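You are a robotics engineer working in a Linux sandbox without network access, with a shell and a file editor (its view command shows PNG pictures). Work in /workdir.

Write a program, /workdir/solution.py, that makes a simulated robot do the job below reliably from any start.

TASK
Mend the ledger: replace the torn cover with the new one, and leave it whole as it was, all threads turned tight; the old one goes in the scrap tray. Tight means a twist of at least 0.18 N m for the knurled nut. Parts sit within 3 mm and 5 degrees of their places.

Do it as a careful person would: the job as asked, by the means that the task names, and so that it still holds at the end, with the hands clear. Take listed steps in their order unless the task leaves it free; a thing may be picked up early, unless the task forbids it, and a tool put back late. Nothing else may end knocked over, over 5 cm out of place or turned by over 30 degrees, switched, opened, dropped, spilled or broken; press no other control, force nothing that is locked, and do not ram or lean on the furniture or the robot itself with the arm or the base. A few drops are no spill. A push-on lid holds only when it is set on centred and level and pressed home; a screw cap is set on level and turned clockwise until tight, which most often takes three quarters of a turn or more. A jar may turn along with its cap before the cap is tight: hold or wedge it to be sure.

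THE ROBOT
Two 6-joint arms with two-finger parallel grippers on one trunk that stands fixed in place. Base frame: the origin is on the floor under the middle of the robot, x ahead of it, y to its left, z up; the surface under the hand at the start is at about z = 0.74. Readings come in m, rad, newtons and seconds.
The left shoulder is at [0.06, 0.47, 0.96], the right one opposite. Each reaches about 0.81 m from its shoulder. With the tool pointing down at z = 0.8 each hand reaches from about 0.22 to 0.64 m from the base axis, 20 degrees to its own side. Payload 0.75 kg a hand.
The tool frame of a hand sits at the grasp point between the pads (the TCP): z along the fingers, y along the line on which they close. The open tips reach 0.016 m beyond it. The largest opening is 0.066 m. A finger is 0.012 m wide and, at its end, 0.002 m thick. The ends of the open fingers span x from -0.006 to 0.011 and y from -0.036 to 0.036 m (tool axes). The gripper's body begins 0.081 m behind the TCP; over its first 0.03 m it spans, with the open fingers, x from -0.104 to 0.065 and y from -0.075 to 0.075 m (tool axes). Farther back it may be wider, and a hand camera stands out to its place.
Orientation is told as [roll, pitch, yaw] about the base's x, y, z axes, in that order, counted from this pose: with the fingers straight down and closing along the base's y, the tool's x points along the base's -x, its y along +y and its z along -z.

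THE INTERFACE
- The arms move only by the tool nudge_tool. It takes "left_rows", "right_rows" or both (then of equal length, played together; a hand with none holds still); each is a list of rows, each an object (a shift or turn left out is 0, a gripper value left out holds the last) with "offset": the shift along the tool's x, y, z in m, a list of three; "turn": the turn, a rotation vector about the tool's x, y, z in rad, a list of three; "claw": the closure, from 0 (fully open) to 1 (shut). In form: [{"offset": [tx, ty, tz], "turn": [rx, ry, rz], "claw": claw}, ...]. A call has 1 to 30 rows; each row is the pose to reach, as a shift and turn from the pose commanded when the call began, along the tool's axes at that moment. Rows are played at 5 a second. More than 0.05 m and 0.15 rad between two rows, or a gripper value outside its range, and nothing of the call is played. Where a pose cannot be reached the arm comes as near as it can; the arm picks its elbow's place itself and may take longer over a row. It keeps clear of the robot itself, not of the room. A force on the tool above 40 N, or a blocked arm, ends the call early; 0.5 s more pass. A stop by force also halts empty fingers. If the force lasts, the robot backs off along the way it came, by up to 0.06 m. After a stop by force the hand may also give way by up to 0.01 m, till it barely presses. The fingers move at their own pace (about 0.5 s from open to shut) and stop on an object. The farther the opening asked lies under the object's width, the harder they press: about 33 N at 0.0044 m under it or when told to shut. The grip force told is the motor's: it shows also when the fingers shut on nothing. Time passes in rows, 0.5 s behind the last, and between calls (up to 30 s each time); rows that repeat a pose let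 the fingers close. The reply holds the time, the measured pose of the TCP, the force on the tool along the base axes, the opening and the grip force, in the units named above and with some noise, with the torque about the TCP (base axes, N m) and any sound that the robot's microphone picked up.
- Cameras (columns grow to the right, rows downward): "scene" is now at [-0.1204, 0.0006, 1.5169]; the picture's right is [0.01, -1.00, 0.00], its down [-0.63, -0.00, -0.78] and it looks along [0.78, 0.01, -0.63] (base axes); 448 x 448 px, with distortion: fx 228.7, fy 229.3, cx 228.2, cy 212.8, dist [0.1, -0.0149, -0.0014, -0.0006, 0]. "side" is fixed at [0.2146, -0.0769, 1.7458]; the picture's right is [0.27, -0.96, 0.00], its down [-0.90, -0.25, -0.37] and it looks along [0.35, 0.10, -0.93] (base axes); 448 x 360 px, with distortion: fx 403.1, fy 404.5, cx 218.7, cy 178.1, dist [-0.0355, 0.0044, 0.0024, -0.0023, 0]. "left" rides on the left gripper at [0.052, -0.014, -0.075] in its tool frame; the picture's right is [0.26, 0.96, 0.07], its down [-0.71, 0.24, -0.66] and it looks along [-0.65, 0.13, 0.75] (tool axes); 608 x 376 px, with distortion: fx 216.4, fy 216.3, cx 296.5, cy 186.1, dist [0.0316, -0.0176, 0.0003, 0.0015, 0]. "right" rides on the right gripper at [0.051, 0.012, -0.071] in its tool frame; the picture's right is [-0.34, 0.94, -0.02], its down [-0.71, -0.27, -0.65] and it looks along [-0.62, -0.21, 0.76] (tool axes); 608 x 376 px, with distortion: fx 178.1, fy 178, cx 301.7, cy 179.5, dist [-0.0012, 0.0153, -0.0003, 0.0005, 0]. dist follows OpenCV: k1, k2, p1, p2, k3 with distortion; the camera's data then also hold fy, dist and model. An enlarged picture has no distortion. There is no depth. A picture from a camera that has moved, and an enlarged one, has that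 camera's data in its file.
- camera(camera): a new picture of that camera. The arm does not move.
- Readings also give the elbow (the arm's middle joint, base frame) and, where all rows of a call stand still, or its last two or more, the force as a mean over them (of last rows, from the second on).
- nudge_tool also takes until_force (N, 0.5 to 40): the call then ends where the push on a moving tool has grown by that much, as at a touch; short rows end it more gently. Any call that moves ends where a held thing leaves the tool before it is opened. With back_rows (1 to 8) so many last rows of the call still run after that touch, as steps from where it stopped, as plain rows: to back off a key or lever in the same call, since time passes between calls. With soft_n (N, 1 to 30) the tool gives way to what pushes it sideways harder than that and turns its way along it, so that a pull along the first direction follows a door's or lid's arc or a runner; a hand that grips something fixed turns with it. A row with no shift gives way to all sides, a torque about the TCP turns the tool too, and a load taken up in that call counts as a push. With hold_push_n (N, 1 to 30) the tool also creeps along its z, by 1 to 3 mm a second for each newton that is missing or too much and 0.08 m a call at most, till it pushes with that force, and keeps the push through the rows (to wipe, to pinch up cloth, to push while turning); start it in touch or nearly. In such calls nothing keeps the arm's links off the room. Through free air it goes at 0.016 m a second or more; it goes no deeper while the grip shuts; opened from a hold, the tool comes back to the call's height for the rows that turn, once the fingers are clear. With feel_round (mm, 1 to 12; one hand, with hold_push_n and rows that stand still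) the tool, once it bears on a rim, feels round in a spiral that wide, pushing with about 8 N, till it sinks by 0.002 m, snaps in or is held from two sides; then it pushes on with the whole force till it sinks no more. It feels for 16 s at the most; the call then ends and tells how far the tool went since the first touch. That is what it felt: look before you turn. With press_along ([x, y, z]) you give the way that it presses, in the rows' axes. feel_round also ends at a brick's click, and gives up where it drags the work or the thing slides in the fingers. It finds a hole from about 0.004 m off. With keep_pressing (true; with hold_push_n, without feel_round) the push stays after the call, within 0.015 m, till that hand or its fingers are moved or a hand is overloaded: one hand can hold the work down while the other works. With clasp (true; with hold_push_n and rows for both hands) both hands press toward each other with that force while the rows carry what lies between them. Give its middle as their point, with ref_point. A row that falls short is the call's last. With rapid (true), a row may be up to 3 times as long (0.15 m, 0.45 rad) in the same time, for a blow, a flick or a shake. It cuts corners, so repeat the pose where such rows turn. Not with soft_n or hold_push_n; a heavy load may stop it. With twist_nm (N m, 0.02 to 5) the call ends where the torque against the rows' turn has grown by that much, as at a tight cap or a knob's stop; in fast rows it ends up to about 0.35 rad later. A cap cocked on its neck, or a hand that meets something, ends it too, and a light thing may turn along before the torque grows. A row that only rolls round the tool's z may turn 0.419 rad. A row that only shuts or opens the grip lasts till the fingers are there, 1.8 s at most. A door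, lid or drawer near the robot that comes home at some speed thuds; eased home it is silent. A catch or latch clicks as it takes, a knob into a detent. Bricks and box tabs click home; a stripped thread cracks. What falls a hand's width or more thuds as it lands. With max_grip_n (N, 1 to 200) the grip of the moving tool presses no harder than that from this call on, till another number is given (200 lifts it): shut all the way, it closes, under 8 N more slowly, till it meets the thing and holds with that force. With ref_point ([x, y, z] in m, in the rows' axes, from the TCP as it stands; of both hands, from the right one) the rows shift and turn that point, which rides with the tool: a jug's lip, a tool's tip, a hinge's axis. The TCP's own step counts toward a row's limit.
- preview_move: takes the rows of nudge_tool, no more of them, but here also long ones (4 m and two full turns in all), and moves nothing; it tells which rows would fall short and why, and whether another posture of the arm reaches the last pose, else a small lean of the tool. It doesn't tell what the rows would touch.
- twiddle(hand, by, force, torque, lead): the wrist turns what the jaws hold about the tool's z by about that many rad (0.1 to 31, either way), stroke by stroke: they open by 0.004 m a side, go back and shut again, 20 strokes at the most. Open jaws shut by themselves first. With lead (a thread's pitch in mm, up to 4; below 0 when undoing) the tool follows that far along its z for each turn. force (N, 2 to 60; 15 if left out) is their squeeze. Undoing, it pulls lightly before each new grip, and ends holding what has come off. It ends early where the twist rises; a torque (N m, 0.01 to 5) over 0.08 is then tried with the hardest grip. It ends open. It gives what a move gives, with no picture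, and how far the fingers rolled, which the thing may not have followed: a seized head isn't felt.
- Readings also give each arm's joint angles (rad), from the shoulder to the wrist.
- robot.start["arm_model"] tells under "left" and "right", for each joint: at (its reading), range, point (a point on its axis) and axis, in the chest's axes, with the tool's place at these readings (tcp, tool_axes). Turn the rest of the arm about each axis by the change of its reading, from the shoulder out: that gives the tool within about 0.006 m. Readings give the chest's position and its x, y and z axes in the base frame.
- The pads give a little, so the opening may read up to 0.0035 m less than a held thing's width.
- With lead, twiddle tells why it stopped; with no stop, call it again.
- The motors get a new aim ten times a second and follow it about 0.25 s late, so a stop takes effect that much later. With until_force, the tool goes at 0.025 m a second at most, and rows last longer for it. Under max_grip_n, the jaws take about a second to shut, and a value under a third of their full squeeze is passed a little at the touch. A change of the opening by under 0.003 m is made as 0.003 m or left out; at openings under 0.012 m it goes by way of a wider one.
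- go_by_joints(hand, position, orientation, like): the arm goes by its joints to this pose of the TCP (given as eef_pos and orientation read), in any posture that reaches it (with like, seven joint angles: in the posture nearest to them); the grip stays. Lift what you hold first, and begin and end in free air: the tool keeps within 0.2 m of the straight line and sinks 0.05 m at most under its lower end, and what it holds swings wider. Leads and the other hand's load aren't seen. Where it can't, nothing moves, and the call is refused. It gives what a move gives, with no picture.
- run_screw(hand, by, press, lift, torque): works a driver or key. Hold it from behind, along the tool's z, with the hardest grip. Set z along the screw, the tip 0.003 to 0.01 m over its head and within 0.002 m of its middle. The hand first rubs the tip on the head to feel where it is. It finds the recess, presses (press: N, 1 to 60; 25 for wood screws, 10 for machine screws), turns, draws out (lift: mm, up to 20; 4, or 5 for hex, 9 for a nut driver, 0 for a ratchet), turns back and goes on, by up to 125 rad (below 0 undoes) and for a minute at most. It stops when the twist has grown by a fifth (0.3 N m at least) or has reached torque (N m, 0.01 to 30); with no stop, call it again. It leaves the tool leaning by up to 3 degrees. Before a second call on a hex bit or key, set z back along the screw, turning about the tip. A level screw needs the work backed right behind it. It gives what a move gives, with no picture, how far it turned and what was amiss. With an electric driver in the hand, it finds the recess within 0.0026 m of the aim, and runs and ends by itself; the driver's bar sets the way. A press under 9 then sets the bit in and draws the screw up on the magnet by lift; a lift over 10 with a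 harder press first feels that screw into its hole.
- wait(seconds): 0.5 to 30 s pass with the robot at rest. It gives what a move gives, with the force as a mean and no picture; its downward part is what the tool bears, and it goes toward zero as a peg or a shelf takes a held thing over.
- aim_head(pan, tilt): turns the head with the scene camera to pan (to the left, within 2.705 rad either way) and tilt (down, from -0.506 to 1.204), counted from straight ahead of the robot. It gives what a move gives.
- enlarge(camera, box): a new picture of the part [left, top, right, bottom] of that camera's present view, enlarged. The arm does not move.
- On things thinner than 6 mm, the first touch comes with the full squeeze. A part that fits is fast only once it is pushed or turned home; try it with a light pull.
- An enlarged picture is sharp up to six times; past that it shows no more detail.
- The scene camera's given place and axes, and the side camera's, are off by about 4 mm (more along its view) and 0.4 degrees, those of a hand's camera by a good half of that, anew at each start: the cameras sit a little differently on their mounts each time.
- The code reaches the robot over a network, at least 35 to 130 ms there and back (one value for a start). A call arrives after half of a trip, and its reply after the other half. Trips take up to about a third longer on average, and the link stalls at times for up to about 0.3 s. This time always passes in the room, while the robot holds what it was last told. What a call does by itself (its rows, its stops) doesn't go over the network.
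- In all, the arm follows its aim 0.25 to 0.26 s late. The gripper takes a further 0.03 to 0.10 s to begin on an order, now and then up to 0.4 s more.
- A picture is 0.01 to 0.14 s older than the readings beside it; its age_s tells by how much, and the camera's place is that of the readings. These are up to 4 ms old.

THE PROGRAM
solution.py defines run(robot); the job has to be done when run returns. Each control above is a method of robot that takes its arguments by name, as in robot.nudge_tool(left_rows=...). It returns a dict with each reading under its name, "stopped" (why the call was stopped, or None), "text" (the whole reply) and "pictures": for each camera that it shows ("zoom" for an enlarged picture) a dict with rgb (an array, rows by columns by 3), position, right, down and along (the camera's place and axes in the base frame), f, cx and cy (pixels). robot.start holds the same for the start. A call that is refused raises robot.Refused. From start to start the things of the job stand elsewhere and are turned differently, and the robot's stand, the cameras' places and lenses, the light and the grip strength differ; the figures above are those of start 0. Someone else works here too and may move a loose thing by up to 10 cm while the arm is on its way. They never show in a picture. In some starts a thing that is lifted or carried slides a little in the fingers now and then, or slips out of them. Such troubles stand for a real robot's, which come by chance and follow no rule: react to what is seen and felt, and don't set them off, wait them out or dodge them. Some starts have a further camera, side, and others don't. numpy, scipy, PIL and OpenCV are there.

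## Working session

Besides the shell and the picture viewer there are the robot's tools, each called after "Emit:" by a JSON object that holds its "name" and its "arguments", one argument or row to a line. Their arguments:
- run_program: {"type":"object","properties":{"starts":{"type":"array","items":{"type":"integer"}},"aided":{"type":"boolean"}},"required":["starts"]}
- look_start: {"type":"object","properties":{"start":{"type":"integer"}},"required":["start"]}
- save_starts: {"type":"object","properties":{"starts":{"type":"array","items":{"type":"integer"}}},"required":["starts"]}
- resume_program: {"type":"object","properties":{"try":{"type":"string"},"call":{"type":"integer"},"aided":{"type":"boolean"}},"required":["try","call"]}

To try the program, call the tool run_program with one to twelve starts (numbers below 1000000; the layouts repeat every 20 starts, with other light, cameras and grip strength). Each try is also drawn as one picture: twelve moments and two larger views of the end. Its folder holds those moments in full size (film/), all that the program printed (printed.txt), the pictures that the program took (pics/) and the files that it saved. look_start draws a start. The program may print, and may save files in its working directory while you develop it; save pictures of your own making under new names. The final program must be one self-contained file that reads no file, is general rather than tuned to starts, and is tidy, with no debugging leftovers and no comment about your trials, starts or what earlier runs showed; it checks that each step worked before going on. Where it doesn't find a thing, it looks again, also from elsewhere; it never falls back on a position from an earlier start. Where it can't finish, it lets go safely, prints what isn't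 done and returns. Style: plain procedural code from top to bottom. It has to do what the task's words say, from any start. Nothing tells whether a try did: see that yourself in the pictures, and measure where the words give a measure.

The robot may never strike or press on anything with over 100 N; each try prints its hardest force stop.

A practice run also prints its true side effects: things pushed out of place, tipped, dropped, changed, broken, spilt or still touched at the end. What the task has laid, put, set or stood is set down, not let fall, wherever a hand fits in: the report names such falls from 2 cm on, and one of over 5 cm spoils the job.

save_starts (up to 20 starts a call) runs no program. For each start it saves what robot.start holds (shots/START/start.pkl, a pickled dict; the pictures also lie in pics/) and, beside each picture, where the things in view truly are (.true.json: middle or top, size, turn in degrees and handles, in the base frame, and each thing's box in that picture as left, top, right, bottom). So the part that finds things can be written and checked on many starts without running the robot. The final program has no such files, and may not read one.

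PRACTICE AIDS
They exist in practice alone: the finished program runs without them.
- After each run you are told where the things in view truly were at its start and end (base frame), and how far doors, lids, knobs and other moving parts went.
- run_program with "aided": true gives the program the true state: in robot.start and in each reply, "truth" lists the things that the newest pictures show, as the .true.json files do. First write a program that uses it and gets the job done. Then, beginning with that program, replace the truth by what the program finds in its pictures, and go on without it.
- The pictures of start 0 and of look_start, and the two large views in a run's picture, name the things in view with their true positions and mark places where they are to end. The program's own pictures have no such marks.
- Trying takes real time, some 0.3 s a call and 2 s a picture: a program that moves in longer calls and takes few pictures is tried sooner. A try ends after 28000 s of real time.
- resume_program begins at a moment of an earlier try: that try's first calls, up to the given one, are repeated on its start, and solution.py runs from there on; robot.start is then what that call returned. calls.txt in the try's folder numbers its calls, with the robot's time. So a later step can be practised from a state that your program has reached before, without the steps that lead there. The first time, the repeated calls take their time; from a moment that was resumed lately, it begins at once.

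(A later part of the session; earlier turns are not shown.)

View /workdir/pics/a.png

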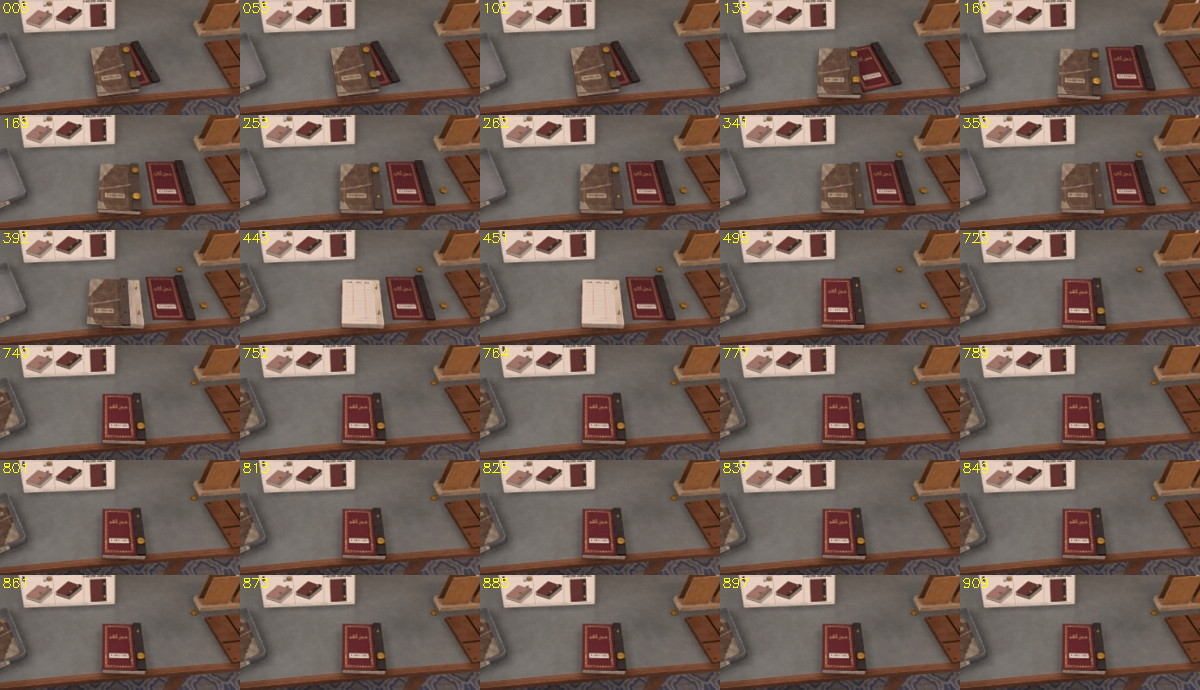

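View /workdir/runs/058_start324/film.png

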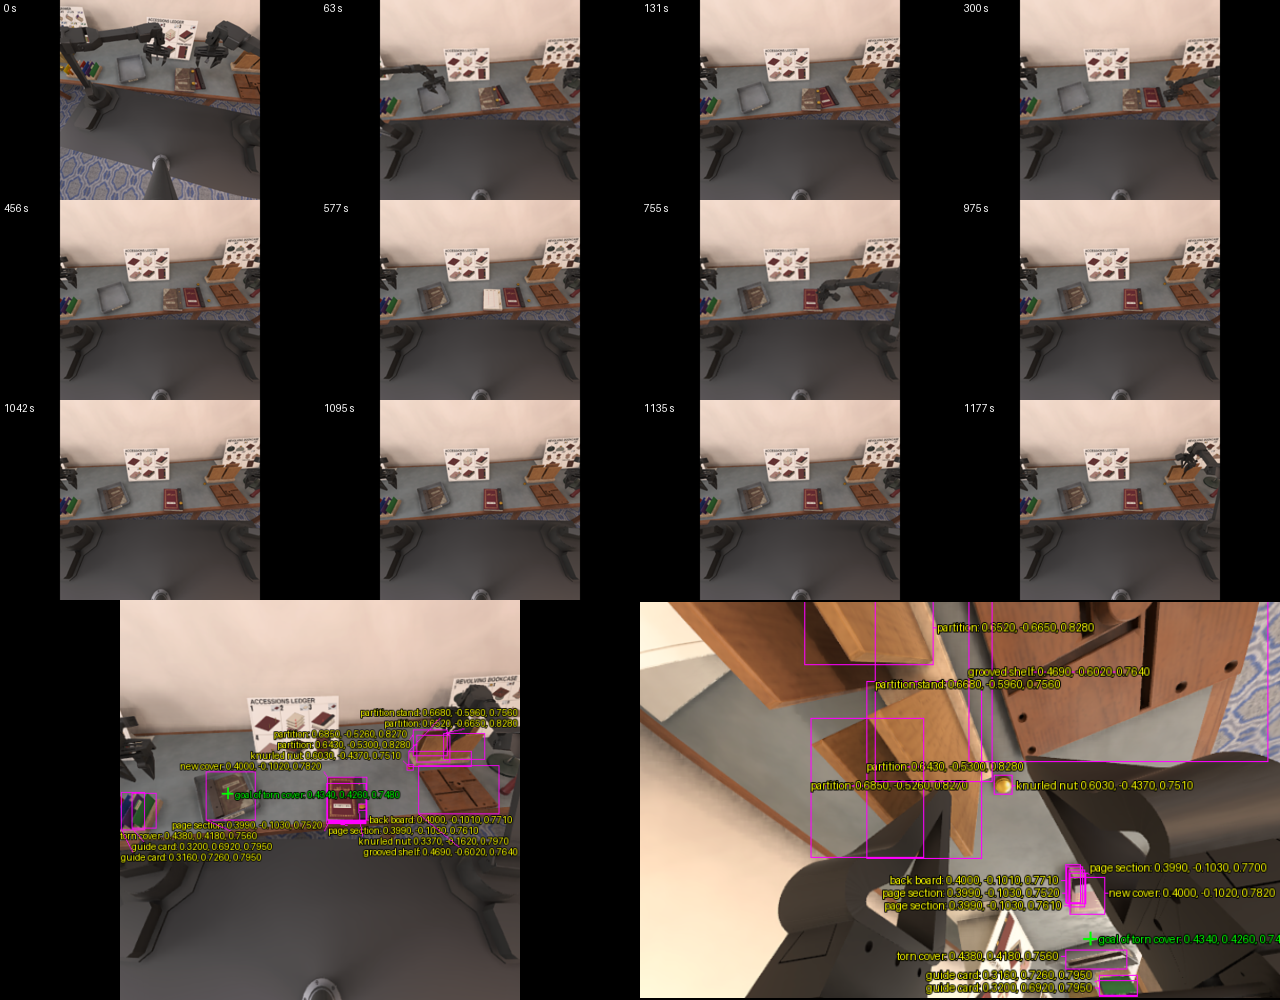

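```bash
cd /workdir/dev && wc -l src/*.py && cat src/jj_fallen.py src/l_job.py
```

```text
   75 src/a_geometry.py
   73 src/b_shapes.py
  256 src/c_vision.py
  130 src/d_arm.py
  154 src/e_motion.py
  185 src/f_find.py
  151 src/g_calibrate.py
  143 src/h_handling.py
   98 src/i_room.py
  193 src/j_nuts.py
  132 src/jj_fallen.py
  264 src/k_covers.py
   82 src/l_job.py
 1936 total


# ---------------------------------------------------------------- a nut that may have fallen

# Points on the outside of the open fingers, the gripper's body and its camera, in the tool's frame.
HAND_HULL = np.vstack([block(-0.008, 0.013, -0.027, 0.027, 0.012, 0),
                       block(-0.013, 0.018, -0.045, 0.045, -0.005, -0.02),
                       block(-0.016, 0.021, -0.062, 0.062, -0.03, -0.04),
                       block(-0.11, -0.09, -0.04, 0.04, -0.075, -0.1),
                       block(0.04, 0.08, -0.025, 0.04, -0.05, -0.09)])
LEAN = 0.65
in_doubt = set()


def brass_flux(view, point):
    """A patch of a view round a point, whose sum over a figure tells how much of its outline has brass inside."""
    yellow = cv2.GaussianBlur(view["tone"] @ np.float32([0.1, 0.9, -1]), (0, 0), 2)
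    slopes = np.array(np.gradient(yellow))
    down, across = slopes * view["clear"] / (np.hypot(*slopes) + 0.015)
    return cv2.getRectSubPix(-np.gradient(down)[0] - np.gradient(across)[1], (361, 361), pixels(view, point).tolist())


def match_figure(view, flux, corners, point):
    """How well the figure of some corners matches near its expected place, and the sight line on which it does."""
    ring = cv2.convexHull(np.int32(16 * (pixels(view, corners) - pixels(view, point) + 100)))
    figure = cv2.fillConvexPoly(np.zeros((201, 201), np.float32), ring, 1, shift=4)
    _, best, _, spot = cv2.minMaxLoc(cv2.matchTemplate(flux, figure, cv2.TM_CCORR))
    sight = (pixels(view, point) + spot - 80 - view["middle"]) / view["focal"]
    return 16 * best / cv2.arcLength(ring, True), unit(view["pose"][:3, :3] @ (*sight, 1))


def hole_contrast(views, pose):
    """How much darker than all round it the middle of a nut's underside would be in this pose, where that shows."""
    spots = np.array([(x, y, 0) for x in np.linspace(-0.002, 0.002, 9) for y in np.linspace(-0.002, 0.002, 9)])
    contrasts = []
    for view in views:
        if unit(pose[:3, 3] - view["pose"][:3, 3]) @ pose[:3, 2] > 0.17:
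            inner, outer = (sample(view["tone"][..., 1], pixels(view, carry(pose, spots[:, None] + drum(radius, 0, 0))))
                            for radius in (0.0018, 0.0055))
            contrasts.append((np.percentile(outer, 10, axis=1) - np.median(inner, 1)).max())
    return np.median(contrasts) if contrasts else 0.12


def nut_pose(views, name, middle):
    """The pose, however turned, at which a nut's outline shows best in all views, and how well."""
    fluxes = [brass_flux(view, middle) for view in views]
    found = []
    for k, tilt in enumerate(np.arccos(np.linspace(1, -1, 300))):
        turn = about(z=2.4 * k) @ about(y=tilt)
        corners = corners_of([name], {name: at(*middle) @ turn @ at(*-NUT_MIDDLE)})
        scores, sights = zip(*(match_figure(view, flux, corners, middle) for view, flux in zip(views, fluxes)))
        found.append((np.mean(scores) + 0.04 * (np.sin(tilt) < 0.01), turn, sights))
    score, turn, sights = max(found, key=lambda entry: entry[0])
    flats = [np.eye(3) - np.outer(sight, sight) for sight in sights]
    middle = np.linalg.solve(sum(flats), sum(flat @ view["pose"][:3, 3] for flat, view in zip(flats, views)))
    sides = [at(*middle) @ turn @ about(x=flip) @ at(*-NUT_MIDDLE) for flip in (0, np.pi)]
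    return max(sides, key=lambda side: hole_contrast(views, side)), score


def inspect_nut(robot, name):
    """Look at a nut from three sides and tell its pose, or None if it isn't there."""
    middle, views = carry(place[name], NUT_MIDDLE), []
    set_opening(robot, "right", FULL_OPENING)
    poses = [raised(facing("right", middle)) @ about(z=roll) @ at(x=0.09) for roll in np.linspace(-1.6, 1.6, 9)]
    rooms = [mapped("headroom", carry(pose, HAND_HULL)).min() for pose in poses]
    poses = [pose for pose, room in zip(poses, rooms) if room >= min(0.04, sorted(rooms)[-5])]
    for pose in (poses[0], poses[len(poses) // 2], poses[-1]):
        move_over(robot, "right", within_reach("right", pose))
        act(robot.wait, seconds=0.5)
        views.append(snap(robot, "right", middle + drum(0.04, 0, 0)))
    rough, _ = nut_pose(views, name, middle)
    if norm(rough[:3, 3] - middle) > 0.04:
        return None
    pose, score = nut_pose(views, name, carry(rough, NUT_MIDDLE))
    return pose if score > 0.42 else None


def best_stance(name, middle, lean, cost):
    """The hand's pose round a nut's middle, turned any way and leaning up to so far, that has room and costs least."""
    found = []
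    for roll in np.linspace(-2.8, 2.8, 57):
        for share in np.linspace(0, 1, 6):
            pose = facing("right", middle) @ about(z=roll) @ about(y=share * lean) @ at(*-PADS) @ at(z=-0.012)
            hull = carry(pose, HAND_HULL)
            ground = height_under(hull, set(place) - {name}) + 0.2 * (mapped("headroom", hull) < 0.015)
            lack = np.maximum(np.r_[ground - hull[:, 2], overreach("right", raised(pose, 0.14))], 0).sum()
            _, _, elbow, swing, wrist, _ = joints_for("right", pose)
            awkward = 0.3 * (wrist < 0.3 or abs(swing) > 2.2) + 10 * max(elbow - 2.48, 0)
            found.append((30 * lack + awkward + 0.02 * abs(roll) + cost(pose), pose))
    return min(found, key=lambda entry: entry[0])[1]


def turn_nut_up(robot, name):
    """Grip a nut across its rim and set it on the open table, turned so far toward upright that it tips on."""
    axis = place[name][:3, 2]
    pose = best_stance(name, carry(place[name], NUT_MIDDLE), LEAN,
                       lambda pose: 5 * abs(pose[:3, 1] @ axis) + tilt_of(DOWN @ inv(pose) @ place[name]))
    set_opening(robot, "right", NUT_OPENING)
    move_over(robot, "right", at(z=0.04) @ pose)
    glide(robot, "right", at(z=0.02) @ pose, at(z=0.003) @ pose, pace=0.008)
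    settle(robot, "right", pose)
    grip(robot, "right", name)
    glide(robot, "right", raised(pose, 0.14), pace=0.008)
    spot = spare_spot("right", name)[:3, 3]
    pose = best_stance(name, spot + 0.012 * UP, -LEAN, lambda pose: tilt_of(pose @ held["right"][1]))
    travel(robot, "right", raised(pose, 0.14))
    set_down(robot, "right", pose)


def lies_handy(name):
    """Tells whether the right hand can come straight down round a loose nut, or no spot would be better."""
    spot = place[name][:3, 3]
    gap = min(gap_to(other, pose, spot) for other, pose, _ in neighbours(name))
    roomy = gap > 0.033 and mapped("headroom", spot) > 0.05 and reach_of("right", spot) < NUT_REACH + 0.012
    return roomy or norm((spare_spot("right", name) - place[name])[:2, 3]) < 0.015


def recover_nut(robot, name):
    """Tells whether a nut sits on its post or stands upright on the open table; if not, works toward that."""
    pose = inspect_nut(robot, name)
    note_off(name)
    if pose is None:
        return False
    upright, spot = tilt_of(pose) < 0.25, pose[:3, 3]
    place[name] = at(*spot) if upright else pose
    if upright and TIP[name] in book and norm((spot - place[TIP[name]][:3, 3])[:2]) < 0.008:
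        note_on(name)
    elif not upright or not lies_handy(name):
        turn_nut_up(robot, name)
        return False
    in_doubt.discard(name)
    return True


# ---------------------------------------------------------------- the job

def take_stock(robot):
    """See afresh where the ledger, the tray and the parts that wait on the table are."""
    overview(robot)
    find_ledger(robot)
    find_tray(robot)
    if "new" not in book:
        find(robot, {"new": at()}, book, rise=0.001, lean=0)
        if gap_to("ledger", place["ledger"], footprint("new", place["new"])).min() < -0.004:
            place.update({name: tipped(place["ledger"], 0.024) @ on_ledger(name) for name in book})
    for name in ("nut0", "nut1"):
        if name not in book:
            find_nut(name)
            if not lies_handy(name):
                in_doubt.add(name)


def put_ledger_back(robot):
    """Return the ledger to where it lay, if the work has taken it away from there."""
    take_stock(robot)
    off = inv(table["home"] @ at(*COVER_MIDDLE)) @ place["ledger"] @ at(*COVER_MIDDLE)
    if norm(off[:2, 3]) < 0.025 and abs(yaw_of(off)) < 0.25:
        return True
    shift_ledger(robot, table["home"])
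    return False


# Each step looks first, acts if need be, and tells whether its part of the job is done.
# Both nuts press on one stack, so tightening one eases the other: they get a second round.
STEPS = [("finding the ledger and the new cover", ready_right), ("finding the scrap tray", ready_left),
         ("making room", make_room),
         ("taking the first nut off", take_nut_off, "nut0"), ("taking the second nut off", take_nut_off, "nut1"),
         ("scrapping the torn cover", scrap_torn_cover), ("fitting the new cover", fit_new_cover),
         ("screwing the first nut tight", put_nut_on, "nut0"), ("screwing the second nut tight", put_nut_on, "nut1"),
         ("retightening the first nut", put_nut_on, "nut0"), ("retightening the second nut", put_nut_on, "nut1"),
         ("putting the ledger back in its place", put_ledger_back)]


def regain(robot, keep=None):
    """After a mishap, lay down what is still held, except for one thing, and draw the empty hands back."""
    for hand in SHOULDER:
        if hand in held and has_grip(hand, held[hand][0]):
            withdraw(robot, hand)
            travel(robot, hand, hand_pose(hand))
            if held[hand][0] == keep:
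                continue
            lay_aside(robot, hand)
        let_go(robot, hand, SPINE_OPENING)
        if hand_pose(hand)[2, 3] < table["height"] + 0.15:
            glide(robot, hand, hand_pose(hand) @ at(z=-0.04), pace=0.01)
    return True


def attempt(robot, step, *arguments):
    try:
        return step(robot, *arguments)
    except (Trouble, robot.Refused, ValueError, cv2.error) as trouble:
        print(f"Setback: {trouble}")
        return None


def run(robot):
    readings.update(robot.start)
    command.update({hand: read_pose(hand) for hand in SHOULDER})
    for number, (_, step, *arguments) in enumerate(STEPS):
        for _ in range(16):
            done = attempt(robot, step, *arguments)
            if done:
                break
            if done is None:
                in_doubt.update(arguments)
                if not attempt(robot, regain, "torn"):
                    attempt(robot, regain, "torn")
        else:
            print("Not done: " + ", ".join(label for label, *_ in STEPS[number:]))
            break
    attempt(robot, regain)
    held.clear()
    attempt(robot, regain)
```

```bash
cd /workdir/dev && cat src/d_arm.py src/e_motion.py src/h_handling.py src/i_room.py
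```

```text
# ---------------------------------------------------------------- the arms

SHOULDER = {"left": np.array([0.06, 0.47, 0.96]), "right": np.array([0.06, -0.47, 0.96])}
UPPER_ARM = (0.05955, 0.0, 0.3)
FOREARM = 0.3
WRIST = 0.19974

# What separates a reading from the truth, each at its likely extent: the arm's footing (6),
# the joints' zeros (6), the sag of shoulder and elbow (2) and the camera's mount (6).
FLAW_SPREAD = np.array([0.01] * 3 + [0.006] * 3 + [0.012, 0.02, 0.02, 0.035, 0.035, 0.035]
                       + [0.01] * 2 + [0.002, 0.002, 0.004] + [0.004] * 3)
flaws = {hand: np.zeros(len(FLAW_SPREAD)) for hand in SHOULDER}
readings = {}


def tool_pose(hand, joints):
    return (pose_of(SHOULDER[hand], joints[0] * UP) @ about(y=joints[1])
            @ pose_of(UPPER_ARM, (0, joints[2], 0)) @ pose_of(FOREARM * UP, joints[3] * UP)
            @ about(y=joints[4]) @ pose_of(WRIST * UP, joints[5] * UP))


def wrist_from_shoulder(hand, pose):
    return pose[..., :3, 3] - WRIST * pose[..., :3, 2] - SHOULDER[hand]


def joints_for(hand, pose):
    x, y, z = wrist_from_shoulder(hand, pose)
    upper, crook = norm(UPPER_ARM), np.arctan2(UPPER_ARM[0], UPPER_ARM[2])
    bend = np.arccos(min((x * x + y * y + z * z - upper ** 2 - FOREARM ** 2) / (2 * upper * FOREARM), 1))
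    swing = np.arctan2(y, x)
    lean = np.arctan2(np.hypot(x, y), z) - np.arctan2(FOREARM * np.sin(bend), upper + FOREARM * np.cos(bend))
    rest = about(y=-lean - bend) @ about(z=-swing) @ pose
    side = np.copysign(1, readings[hand + "_joint angles"][5])
    return np.array([swing, lean - crook, bend + crook, np.arctan2(side * rest[1, 2], side * rest[0, 2]),
                     side * tilt_of(rest), np.arctan2(side * rest[2, 1], -side * rest[2, 0])])


def joint_flaws(flaw, joints):
    forearm = np.sin(joints[1] + joints[2])
    return flaw[6:12] + np.array([0, flaw[12] * (np.sin(joints[1] + 0.2) + 0.5 * forearm), flaw[13] * forearm, 0, 0, 0])


def true_pose(hand, read, flaw):
    joints = joints_for(hand, read)
    return pose_of(flaw[:3], flaw[3:6]) @ tool_pose(hand, joints + joint_flaws(flaw, joints))


def read_joints(hand, pose):
    """The joint readings at which the hand truly has this pose."""
    flaw = flaws[hand]
    joints = joints_for(hand, inv(pose_of(flaw[:3], flaw[3:6])) @ pose)
    return joints - joint_flaws(flaw, joints - joint_flaws(flaw, joints))


def read_pose(hand):
    roll, pitch, yaw = readings[hand + "_orientation"]
    return at(*readings[hand + "_eef_pos"]) @ about(z=yaw) @ about(y=pitch) @ about(x=roll) @ DOWN


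def hand_pose(hand):
    return true_pose(hand, read_pose(hand), flaws[hand])


def opening(hand):
    return readings[hand + "_gripper_width"]


def camera_pose(hand, view, flaw):
    return true_pose(hand, view["read"], flaw) @ view["mount"] @ pose_of(flaw[14:17], flaw[17:])


def hand_view(hand, picture):
    """A hand camera's picture at its true pose, with the fingers masked out."""
    view = view_of(picture)
    view["read"] = read_pose(hand)
    view["mount"] = inv(view["read"]) @ view["pose"]
    view["pose"] = camera_pose(hand, view, flaws[hand])
    finger = np.vstack([block(-0.008, 0.013, -0.002, 0.005, 0.018, 0.018),
                        block(-0.016, 0.021, -0.002, 0.04, -0.03, -0.07)])
    carriage = block(-0.02, 0.021, 0, 0.075, -0.055, -0.075)
    for corners in (finger, carriage):
        for side in (-1, 1):
            spots = pixels(view, (corners + (0, opening(hand) / 2, 0)) * (1, side, 1), view["mount"])
            cv2.fillConvexPoly(view["clear"], cv2.convexHull(spots.astype(np.int32)), 0)
    return view


def sightings(view, names, shift, turn):
    """The edge points found in a view whose own pose is in doubt: on the things, and in the picture."""
    places, share, count = fit([view], names, freedom(view["pose"], [shift] * 3, [turn] * 3), place)
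    if share < 0.42 or count < 20:
        return None
    edges = expected_edges(view, names, places)
    gaps, found = match_edges(view, edges, 3)
    return {"view": view, "share": share, "name": edges["name"], "normal": edges["normal"],
            "point": carry(place[names[0]] @ inv(places[names[0]]), edges["point"]),
            "spot": pixels(view, edges["point"]) + gaps[:, None] * edges["normal"],
            "weight": found * np.sqrt(0.1 * edges["weight"]) / edge_noise(edges)}


def solve_flaws(hand, seen, groups):
    """Find the arm's flaws and the things' places that explain all sightings at once."""
    splits = np.cumsum([len(FLAW_SPREAD)] + [len(ways) for _, ways in groups])

    def misses(unknowns):
        flaw, *amounts = np.split(unknowns, splits)
        motions = {name: np.eye(4) for name in place}
        for (names, ways), amount in zip(groups, amounts):
            motions = moved(motions, names, ways, amount)
        result = []
        for sight in seen:
            points = sight["point"].copy()
            for name, motion in motions.items():
                points[sight["name"] == name] = carry(motion, points[sight["name"] == name])
            spots = pixels(sight["view"], points, camera_pose(hand, sight["view"], flaw * FLAW_SPREAD))
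            result.append(((spots - sight["spot"]) * sight["normal"]).sum(1) * sight["weight"])
        return result

    def softened(unknowns):
        miss = np.concatenate(misses(unknowns))
        return np.r_[miss / (1 + (miss / 0.5) ** 2) ** 0.3, unknowns]

    unknowns = least_squares(softened, np.zeros(splits[-1]), ftol=1e-4, max_nfev=60).x
    flaw, *amounts = np.split(unknowns, splits)
    flaws[hand] = flaw * FLAW_SPREAD
    for (names, ways), amount in zip(groups, amounts):
        accept(moved(place, names, ways, amount))
    return [np.median(abs(miss[miss != 0])) for miss in misses(unknowns)]


# ---------------------------------------------------------------- moving

FRICTION = np.array([0.0035, 0.012, 0.009, 0.005, 0.003, 0.007])
STIFFNESS = np.array([120.0, 240.0, 200.0, 45.0, 45.0, 18.0])
FULL_OPENING = 0.066
command = {}
held = {}


class Trouble(Exception):
    """A step has not worked."""


def act(control, **arguments):
    reply = control(**arguments)
    readings.update(reply)
    for hand, (name, in_hand) in held.items():
        place[name] = hand_pose(hand) @ in_hand
    return reply


def sag(joints):
    """How far its own weight bends the arm's joints past their aim."""
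    forearm = np.sin(joints[1] + joints[2])
    return np.array([0, 0.0167 * (np.sin(joints[1] + 0.2) + 0.5 * forearm), 0.01 * forearm, 0, 0, 0])


def resting(hand, joints):
    """The command under which the arm rests at these joint readings."""
    return tool_pose(hand, joints - sag(joints))


def leverage(hand, joints):
    """How the tool shifts and turns with each joint."""
    now = tool_pose(hand, joints)
    nearby = [tool_pose(hand, joints + 0.001 * one) for one in np.eye(6)]
    return np.transpose([np.r_[near[:3, 3] - now[:3, 3], turn_of(near @ inv(now))] for near in nearby]) / 0.001


def note_command(hand, goal, stopped):
    """Keep track of the commanded pose. Any stop but one on torque is a setback."""
    command[hand] = resting(hand, joints_for(hand, read_pose(hand))) if stopped else goal
    if stopped and "torque" not in stopped:
        raise Trouble(f"the {hand} hand was stopped: {stopped}")


def travel(robot, hand, pose):
    """Go through free air to a pose, roughly."""
    goal = resting(hand, read_joints(hand, pose))
    angles = Rotation.from_matrix((goal @ DOWN)[:3, :3]).as_euler("xyz")
    reply = act(robot.go_by_joints, hand=hand, position=goal[:3, 3].tolist(), orientation=angles.tolist())
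    note_command(hand, goal, reply["stopped"])


def eased(hand, last, goal, halvings=5):
    """The rows from one pose to the next; where the wrist is nearly straight, its swing needs short ones."""
    if not halvings or abs(wrap(joints_for(hand, goal)[3] - joints_for(hand, last)[3])) < 0.22:
        return [goal]
    middle = between(last, goal, 0.5)
    return eased(hand, last, middle, halvings - 1) + eased(hand, middle, goal, halvings - 1)


def play(robot, hand, goals, claws, **options):
    """Command these poses row by row; tells why the rows were stopped, or None."""
    for first in range(0, len(goals), 30):
        steps = [inv(command[hand]) @ goal for goal in goals[first:first + 30]]
        rows = [{"offset": step[:3, 3].tolist(), "turn": turn_of(step).tolist()} for step in steps]
        for row, claw in zip(rows, claws[first:]):
            if claw is not None:
                row["claw"] = claw
        reply = act(robot.nudge_tool, **{hand + "_rows": rows}, **options)
        note_command(hand, command[hand] @ steps[-1], reply["stopped"])
        if reply["stopped"]:
            return reply["stopped"]
        if "out of reach" in reply["text"] and norm((command[hand] - read_pose(hand))[:3, 3]) > 0.025:
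            travel(robot, hand, hand_pose(hand))
            raise Trouble(f"the {hand} hand falls short of its aim")
    return None


def follow(robot, hand, path, push=(0, 0, 0), width=None, **options):
    """Run the joints along a path, each led by as much as its friction, its weight and the push hold it back.

    Given a width, the hand first stops pushing on whatever it touches and works its fingers.
    """
    path = np.array([joints_for(hand, read_pose(hand)), *path])
    claws = [] if width is None else [None, None, 1 - width / FULL_OPENING]
    goals = [resting(hand, path[0])] * len(claws)
    last = command[hand]
    for k, joints in enumerate(path):
        heading = path[min(k + 2, len(path) - 1)] - path[max(k - 2, 0)]
        lead = FRICTION * np.clip(heading / 0.0015, -1, 1) + push @ leverage(hand, joints)[:3] / STIFFNESS
        goals += eased(hand, last, tool_pose(hand, joints + lead - sag(joints)))
        last = goals[-1]
    return play(robot, hand, goals, claws, **options)


def glide(robot, hand, *poses, pace=0.02, **options):
    """Move in straight lines through the poses, by pace metres a row."""
    path, last = [], hand_pose(hand)
    for pose in poses:
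        step = inv(last) @ pose
        count = int(max(norm(step[:3, 3]) / pace, norm(turn_of(step)) / min(5 * pace, 0.1))) + 1
        path += [read_joints(hand, between(last, pose, (k + 1) / count)) for k in range(count)]
        last = pose
    return follow(robot, hand, path, **options)


def miss_of(hand, pose):
    now = hand_pose(hand)
    return np.r_[pose[:3, 3] - now[:3, 3], turn_of(pose @ inv(now))]


def creep(robot, hand, *poses, pace=0.003, **options):
    """Small moves that spare the arm's two stickiest joints, at the price of a slight lean."""
    joints = joints_for(hand, read_pose(hand))
    effect = leverage(hand, joints)[np.ix_([0, 1, 2, 5], [1, 3, 4, 5])]
    path, last = [], np.zeros(4)
    for pose in poses:
        miss = miss_of(hand, pose)[[0, 1, 2, 5]]
        for step in np.linspace(last, miss, int(norm((miss - last)[:3]) / pace) + 2)[1:]:
            path.append(joints + np.insert(np.linalg.solve(effect, step), [0, 1], 0))
        last = miss
    return follow(robot, hand, path, **options)


def settle(robot, hand, pose, within=0.001):
    """Creep up to a pose till the hand is close enough."""
    for _ in range(4):
        if norm(miss_of(hand, pose)[:3] * (1, 1, 0.7)) > within:
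            creep(robot, hand, pose)


def set_opening(robot, hand, width):
    follow(robot, hand, [], width=width, max_grip_n=200)


def facing(hand, spot):
    """The hand straight down at a spot, with its last joint in the middle."""
    x, y, _ = spot - SHOULDER[hand]
    return at(*spot) @ about(z=np.arctan2(y, x)) @ DOWN


def withdraw(robot, hand):
    """Lift a hand clear of everything on the table."""
    low = table["height"] + 0.12 - hand_pose(hand)[2, 3]
    if low > 0.015:
        glide(robot, hand, at(z=low) @ hand_pose(hand), pace=0.012)


def park(robot, hand):
    withdraw(robot, hand)
    travel(robot, hand, facing(hand, SHOULDER[hand] * (1, 1.1, 1) + (0.22, 0, 0.08)))

# ---------------------------------------------------------------- handling

CARRY_HEIGHT = 0.105
SPINE_OPENING = 0.047
NUT_GRIP = 0.0195
NUT_OPENING = 0.044
PADS = np.array([0.0027, 0.0, 0.0])


def sees(robot, hand, names, doubt=0.004, rise=0.0005, lean=0.003, widest=1, enough=0.5):
    """Tells whether things show near their known place in a new picture from the hand, and corrects that place."""
    middle = at(*corners_of(names).mean(0)) @ about(z=yaw_of(place[names[0]]))
    ways = freedom(middle, (doubt, doubt, rise), (lean, lean, 0.03))
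    places, share = best_fit(steady_view(robot, hand), names, ways, widest)
    if share > enough:
        accept(places)
    return share > enough


def look(robot, hand, names, **doubts):
    """Check and correct the place of things from a hand, if need be from a little farther off."""
    if not sees(robot, hand, names, **doubts):
        glide(robot, hand, within_reach(hand, hand_pose(hand) @ at(0.02, 0, -0.03)))
        if not sees(robot, hand, names, **doubts):
            raise Trouble(f"the {LABELS[names[0]]} isn't where it was")


def brass_view(robot, points):
    """A close view from the right hand that shows only hues, which the glints on brass hardly change."""
    act(robot.wait, seconds=0.5)
    view = snap(robot, "right", points)
    view["tone"] += 5 - view["tone"].mean(-1, keepdims=True)
    for key in ("tone", "clear"):
        view[key] = cv2.resize(view[key], None, fx=1 / 3, fy=1 / 3, interpolation=cv2.INTER_AREA)
    view["focal"], view["middle"] = view["focal"] / 3, (view["middle"] - 1) / 3
    return view


def see_brass(robot, name, doubt=0.003):
    """Check and correct the place of a nut or a post in the right hand's view; its height only if that is far off."""
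    margins = 1.5 * doubt * block(-1, 1, -1, 1, 0, 0)
    view = brass_view(robot, np.vstack([corners_of([name]) + margin for margin in margins]))
    places, share, count = fit([view], [name], freedom(place[name], (doubt, doubt, 0.002)), place)
    if share < 0.42 or count < 2.5:
        raise Trouble(f"the {LABELS[name]} isn't where it should be")
    rise = places[name][2, 3] - place[name][2, 3]
    if name.startswith("nut"):
        place[name] = at(z=rise - np.clip(rise, -0.0025, 0.0018)) @ place[name]
    was, now = corners_of([name]).mean(0), corners_of([name], places).mean(0)
    for part in book if name in book else [name]:
        place[part] = at(*shadow(now, view["pose"][:3, 3], was[2]) - was[:2]) @ place[part]


def raised(pose, height=CARRY_HEIGHT):
    """The pose, at least this high over the table."""
    return at(z=max(table["height"] + height - pose[2, 3], 0)) @ pose


def move_over(robot, hand, pose):
    """Up, across and down to a pose."""
    if overreach(hand, raised(pose)) > 0.013:
        raise Trouble(f"the work lies beyond the {hand} hand's reach")
    if hand in held:
        glide(robot, hand, raised(hand_pose(hand)), raised(pose), pose, pace=0.016)
        return
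    withdraw(robot, hand)
    travel(robot, hand, raised(pose, 0.13))
    glide(robot, hand, pose)


def note_grip(hand, name):
    held[hand] = (name, inv(hand_pose(hand)) @ place[name])


def grip(robot, hand, name):
    """Shut the fingers on a nut or a cover's spine."""
    set_opening(robot, hand, 0)
    check_grip(hand, name)
    note_grip(hand, name)


def has_grip(hand, name):
    width = (0.0258 if name.startswith("nut") else 0.0325) * size[name][0]
    return abs(opening(hand) - width) < 0.004


def check_grip(hand, name):
    if not has_grip(hand, name):
        raise Trouble(f"the fingers don't have the {LABELS[name]}")


def let_go(robot, hand, width):
    held.pop(hand, None)
    set_opening(robot, hand, width)


def holding_at(hand, pose):
    """The hand's pose that gives what it holds this pose."""
    return pose @ inv(held[hand][1])


def nut_over(spot):
    """The right hand's pose that brings the underside of the nut in it to a spot."""
    return facing("right", spot) @ at(*-held["right"][1][:3, 3])


def touch_down(robot, hand, pose):
    """Lower the hand to a pose and on, till what it holds bears on something."""
    glide(robot, hand, at(z=0.006) @ pose, pace=0.008)
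    for depth in np.arange(0.003, 0.016, 0.003):
        goal = at(z=-depth) @ pose
        creep(robot, hand, goal)
        if miss_of(hand, goal)[2] < -0.0022:
            follow(robot, hand, [])
            return
    raise Trouble(f"nothing bears the {LABELS[held[hand][0]]}")


def circle_down(robot, seat, first, last, radius, twist=0.0):
    """Sink from one height over a seat to another in widening circles, so that a hole finds its post."""
    turns = [at(share * radius * np.cos(k), share * radius * np.sin(k), first + share * (last - first))
             @ seat @ about(z=twist * np.sin(0.6 * k)) for k, share in enumerate(np.linspace(0.15, 1, 22))]
    creep(robot, "right", *turns, at(z=last - 0.0005) @ seat, pace=0.004)


def roll_path(spot, angle, pace):
    """The right arm's joints as the last one turns to an angle and the wrist keeps the nut's axis at a spot."""
    pivot = held["right"][1][:3, 3] if "right" in held else PADS
    joints, start = joints_for("right", read_pose("right")), hand_pose("right")
    effect = leverage("right", joints)[:3, [1, 3, 4]]
    drift = spot - carry(start, pivot)
    drift[2] *= abs(drift[2]) > 0.0015
    turn, path = angle - joints[5], []
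    for share in np.linspace(0, 1, int(abs(turn) / pace) + 2)[1:]:
        orbit = carry(start @ about(z=share * turn), pivot) - carry(start, pivot)
        shoulder, swing, pitch = np.linalg.solve(effect, share * drift - orbit)
        path.append(joints + (0, shoulder, 0, swing, pitch, share * turn))
    return path


def spin(robot, spot, angle, **options):
    return follow(robot, "right", roll_path(spot, angle, 0.36), rapid=True, **options)


# ---------------------------------------------------------------- room on the table

FINGER_ROOM = 0.062


def footprint(name, pose):
    """Points spread over a thing's underside."""
    corners = SHAPES[name][0][0] * size[name]
    xs, ys, _ = np.linspace(corners.min(0), corners.max(0), 2 + int(np.ptp(corners) / 0.022)).T
    return carry(pose, [(x, y, 0) for x in xs for y in ys])


def gap_to(name, pose, points):
    """How far points lie from a thing's footprint; below zero inside it."""
    corners = SHAPES[name][0][0][:, :2] * size[name][:2]
    local = (points[..., :2] - pose[:2, 3]) @ level(pose)[:2, :2]
    beyond = np.maximum(corners.min(0) - local, local - corners.max(0))
    return norm(np.maximum(beyond, 0)) + np.minimum(beyond.max(-1), 0)


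def height_under(points, names):
    """The height of the topmost of these things, or of the table, under each point."""
    heights = np.full(len(points), table["height"])
    for name in names:
        local = carry(inv(place[name]), points) / size[name]
        for corners, _, _ in SHAPES[name]:
            inside = ((local > corners.min(0)) & (local < corners.max(0)))[:, :2].all(1)
            heights = np.maximum(heights, inside * carry(place[name], corners * size[name])[:, 2].max())
    return heights


def map_room():
    """Map how far each spot is from the table's edge and from foreign things, and from these alone."""
    known = np.zeros(MAP_SHAPE, np.uint8)
    for _, ring, _, _ in outlines(place, table["view"]["pose"][:3, 3]):
        paint(known, ring, 1)
    free = cv2.morphologyEx(table["bare"] | cv2.dilate(known, np.ones((9, 9))), cv2.MORPH_CLOSE, np.ones((5, 5)))
    before = np.uint8(np.cumsum(table["top"], 0) < 4)
    inside, outside = (cv2.distanceTransform(np.uint8(free & table["top"] == side), cv2.DIST_L2, 5) for side in (1, 0))
    table["room"] = CELL * (inside - outside)
    table["headroom"] = CELL * cv2.distanceTransform(free | before, cv2.DIST_L2, 5)


def mapped(key, points):
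    cells = np.clip(np.rint((points[..., :2] - MAP_CORNER) / CELL), 0, np.subtract(MAP_SHAPE, 1)).astype(int)
    return table[key][cells[..., 0], cells[..., 1]]


def on_table(pose):
    return at(z=table["height"] - pose[2, 3]) @ level(pose)


def free_pose(hand, name, others, reach):
    """The nearest pose at which a thing lies on the table, within reach and at given gaps from the others."""
    middle = footprint(name, at()).mean(0)
    handles = [(x * size[name][0] * (name == "ledger"), 0, 0) for x in POST_X]
    steps = 0.03 * np.sinh(np.linspace(-3, 3, 51))
    shifts = np.stack(np.meshgrid(steps, steps, 0), -1).reshape(-1, 1, 3)
    found = []
    for yaw in np.linspace(-0.42, 0.42, 13):
        pose = on_table(place[name]) @ at(*middle) @ about(z=yaw) @ at(*-middle)
        body, grips = footprint(name, pose) + shifts, carry(pose, handles) + shifts
        room = mapped("room", body.mean(1, keepdims=True))
        margins = [room - 0.06 - middle[1] * (name != "ledger") / 2, 10 * (room - 0.04),
                   mapped("headroom", body) - 0.01, mapped("headroom", grips) - 0.1,
                   reach - reach_of(hand, grips), reach_of(hand, grips) - 0.25]
        for other, there, gap in others:
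            margins += [gap_to(other, there, body) - gap, gap_to(other, there, grips) - FINGER_ROOM - 0.006]
        lack = np.maximum(-np.transpose([margin.min(1) for margin in margins]), 0)
        cost = 30 * norm(lack) + np.hypot(norm(shifts[:, 0]), 0.1 * yaw)
        found.append((cost.min(), at(*shifts[cost.argmin(), 0]) @ pose))
    return min(found, key=lambda entry: entry[0])[1]


def neighbours(name):
    return [(other, place[other], 0.05 if other.startswith("nut") else 0.025) for other in place if other != name]


def spare_spot(hand, name):
    return free_pose(hand, name, neighbours(name), 0.525)


def set_down(robot, hand, pose):
    """Set what a hand holds on the table, with the hand straight over or under this pose."""
    name, in_hand = held[hand]
    pose = at(z=table["height"] - corners_of([name], {name: pose @ in_hand})[:, 2].min()) @ pose
    move_over(robot, hand, at(z=0.02) @ pose)
    touch_down(robot, hand, pose)
    let_go(robot, hand, NUT_OPENING)


def lay_aside(robot, hand):
    """Set what a hand holds down on the nearest free spot."""
    name = held[hand][0]
    spot = spare_spot(hand, name)
    set_down(robot, hand, nut_over(spot[:3, 3]) if name.startswith("nut") else holding_at(hand, spot))
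```

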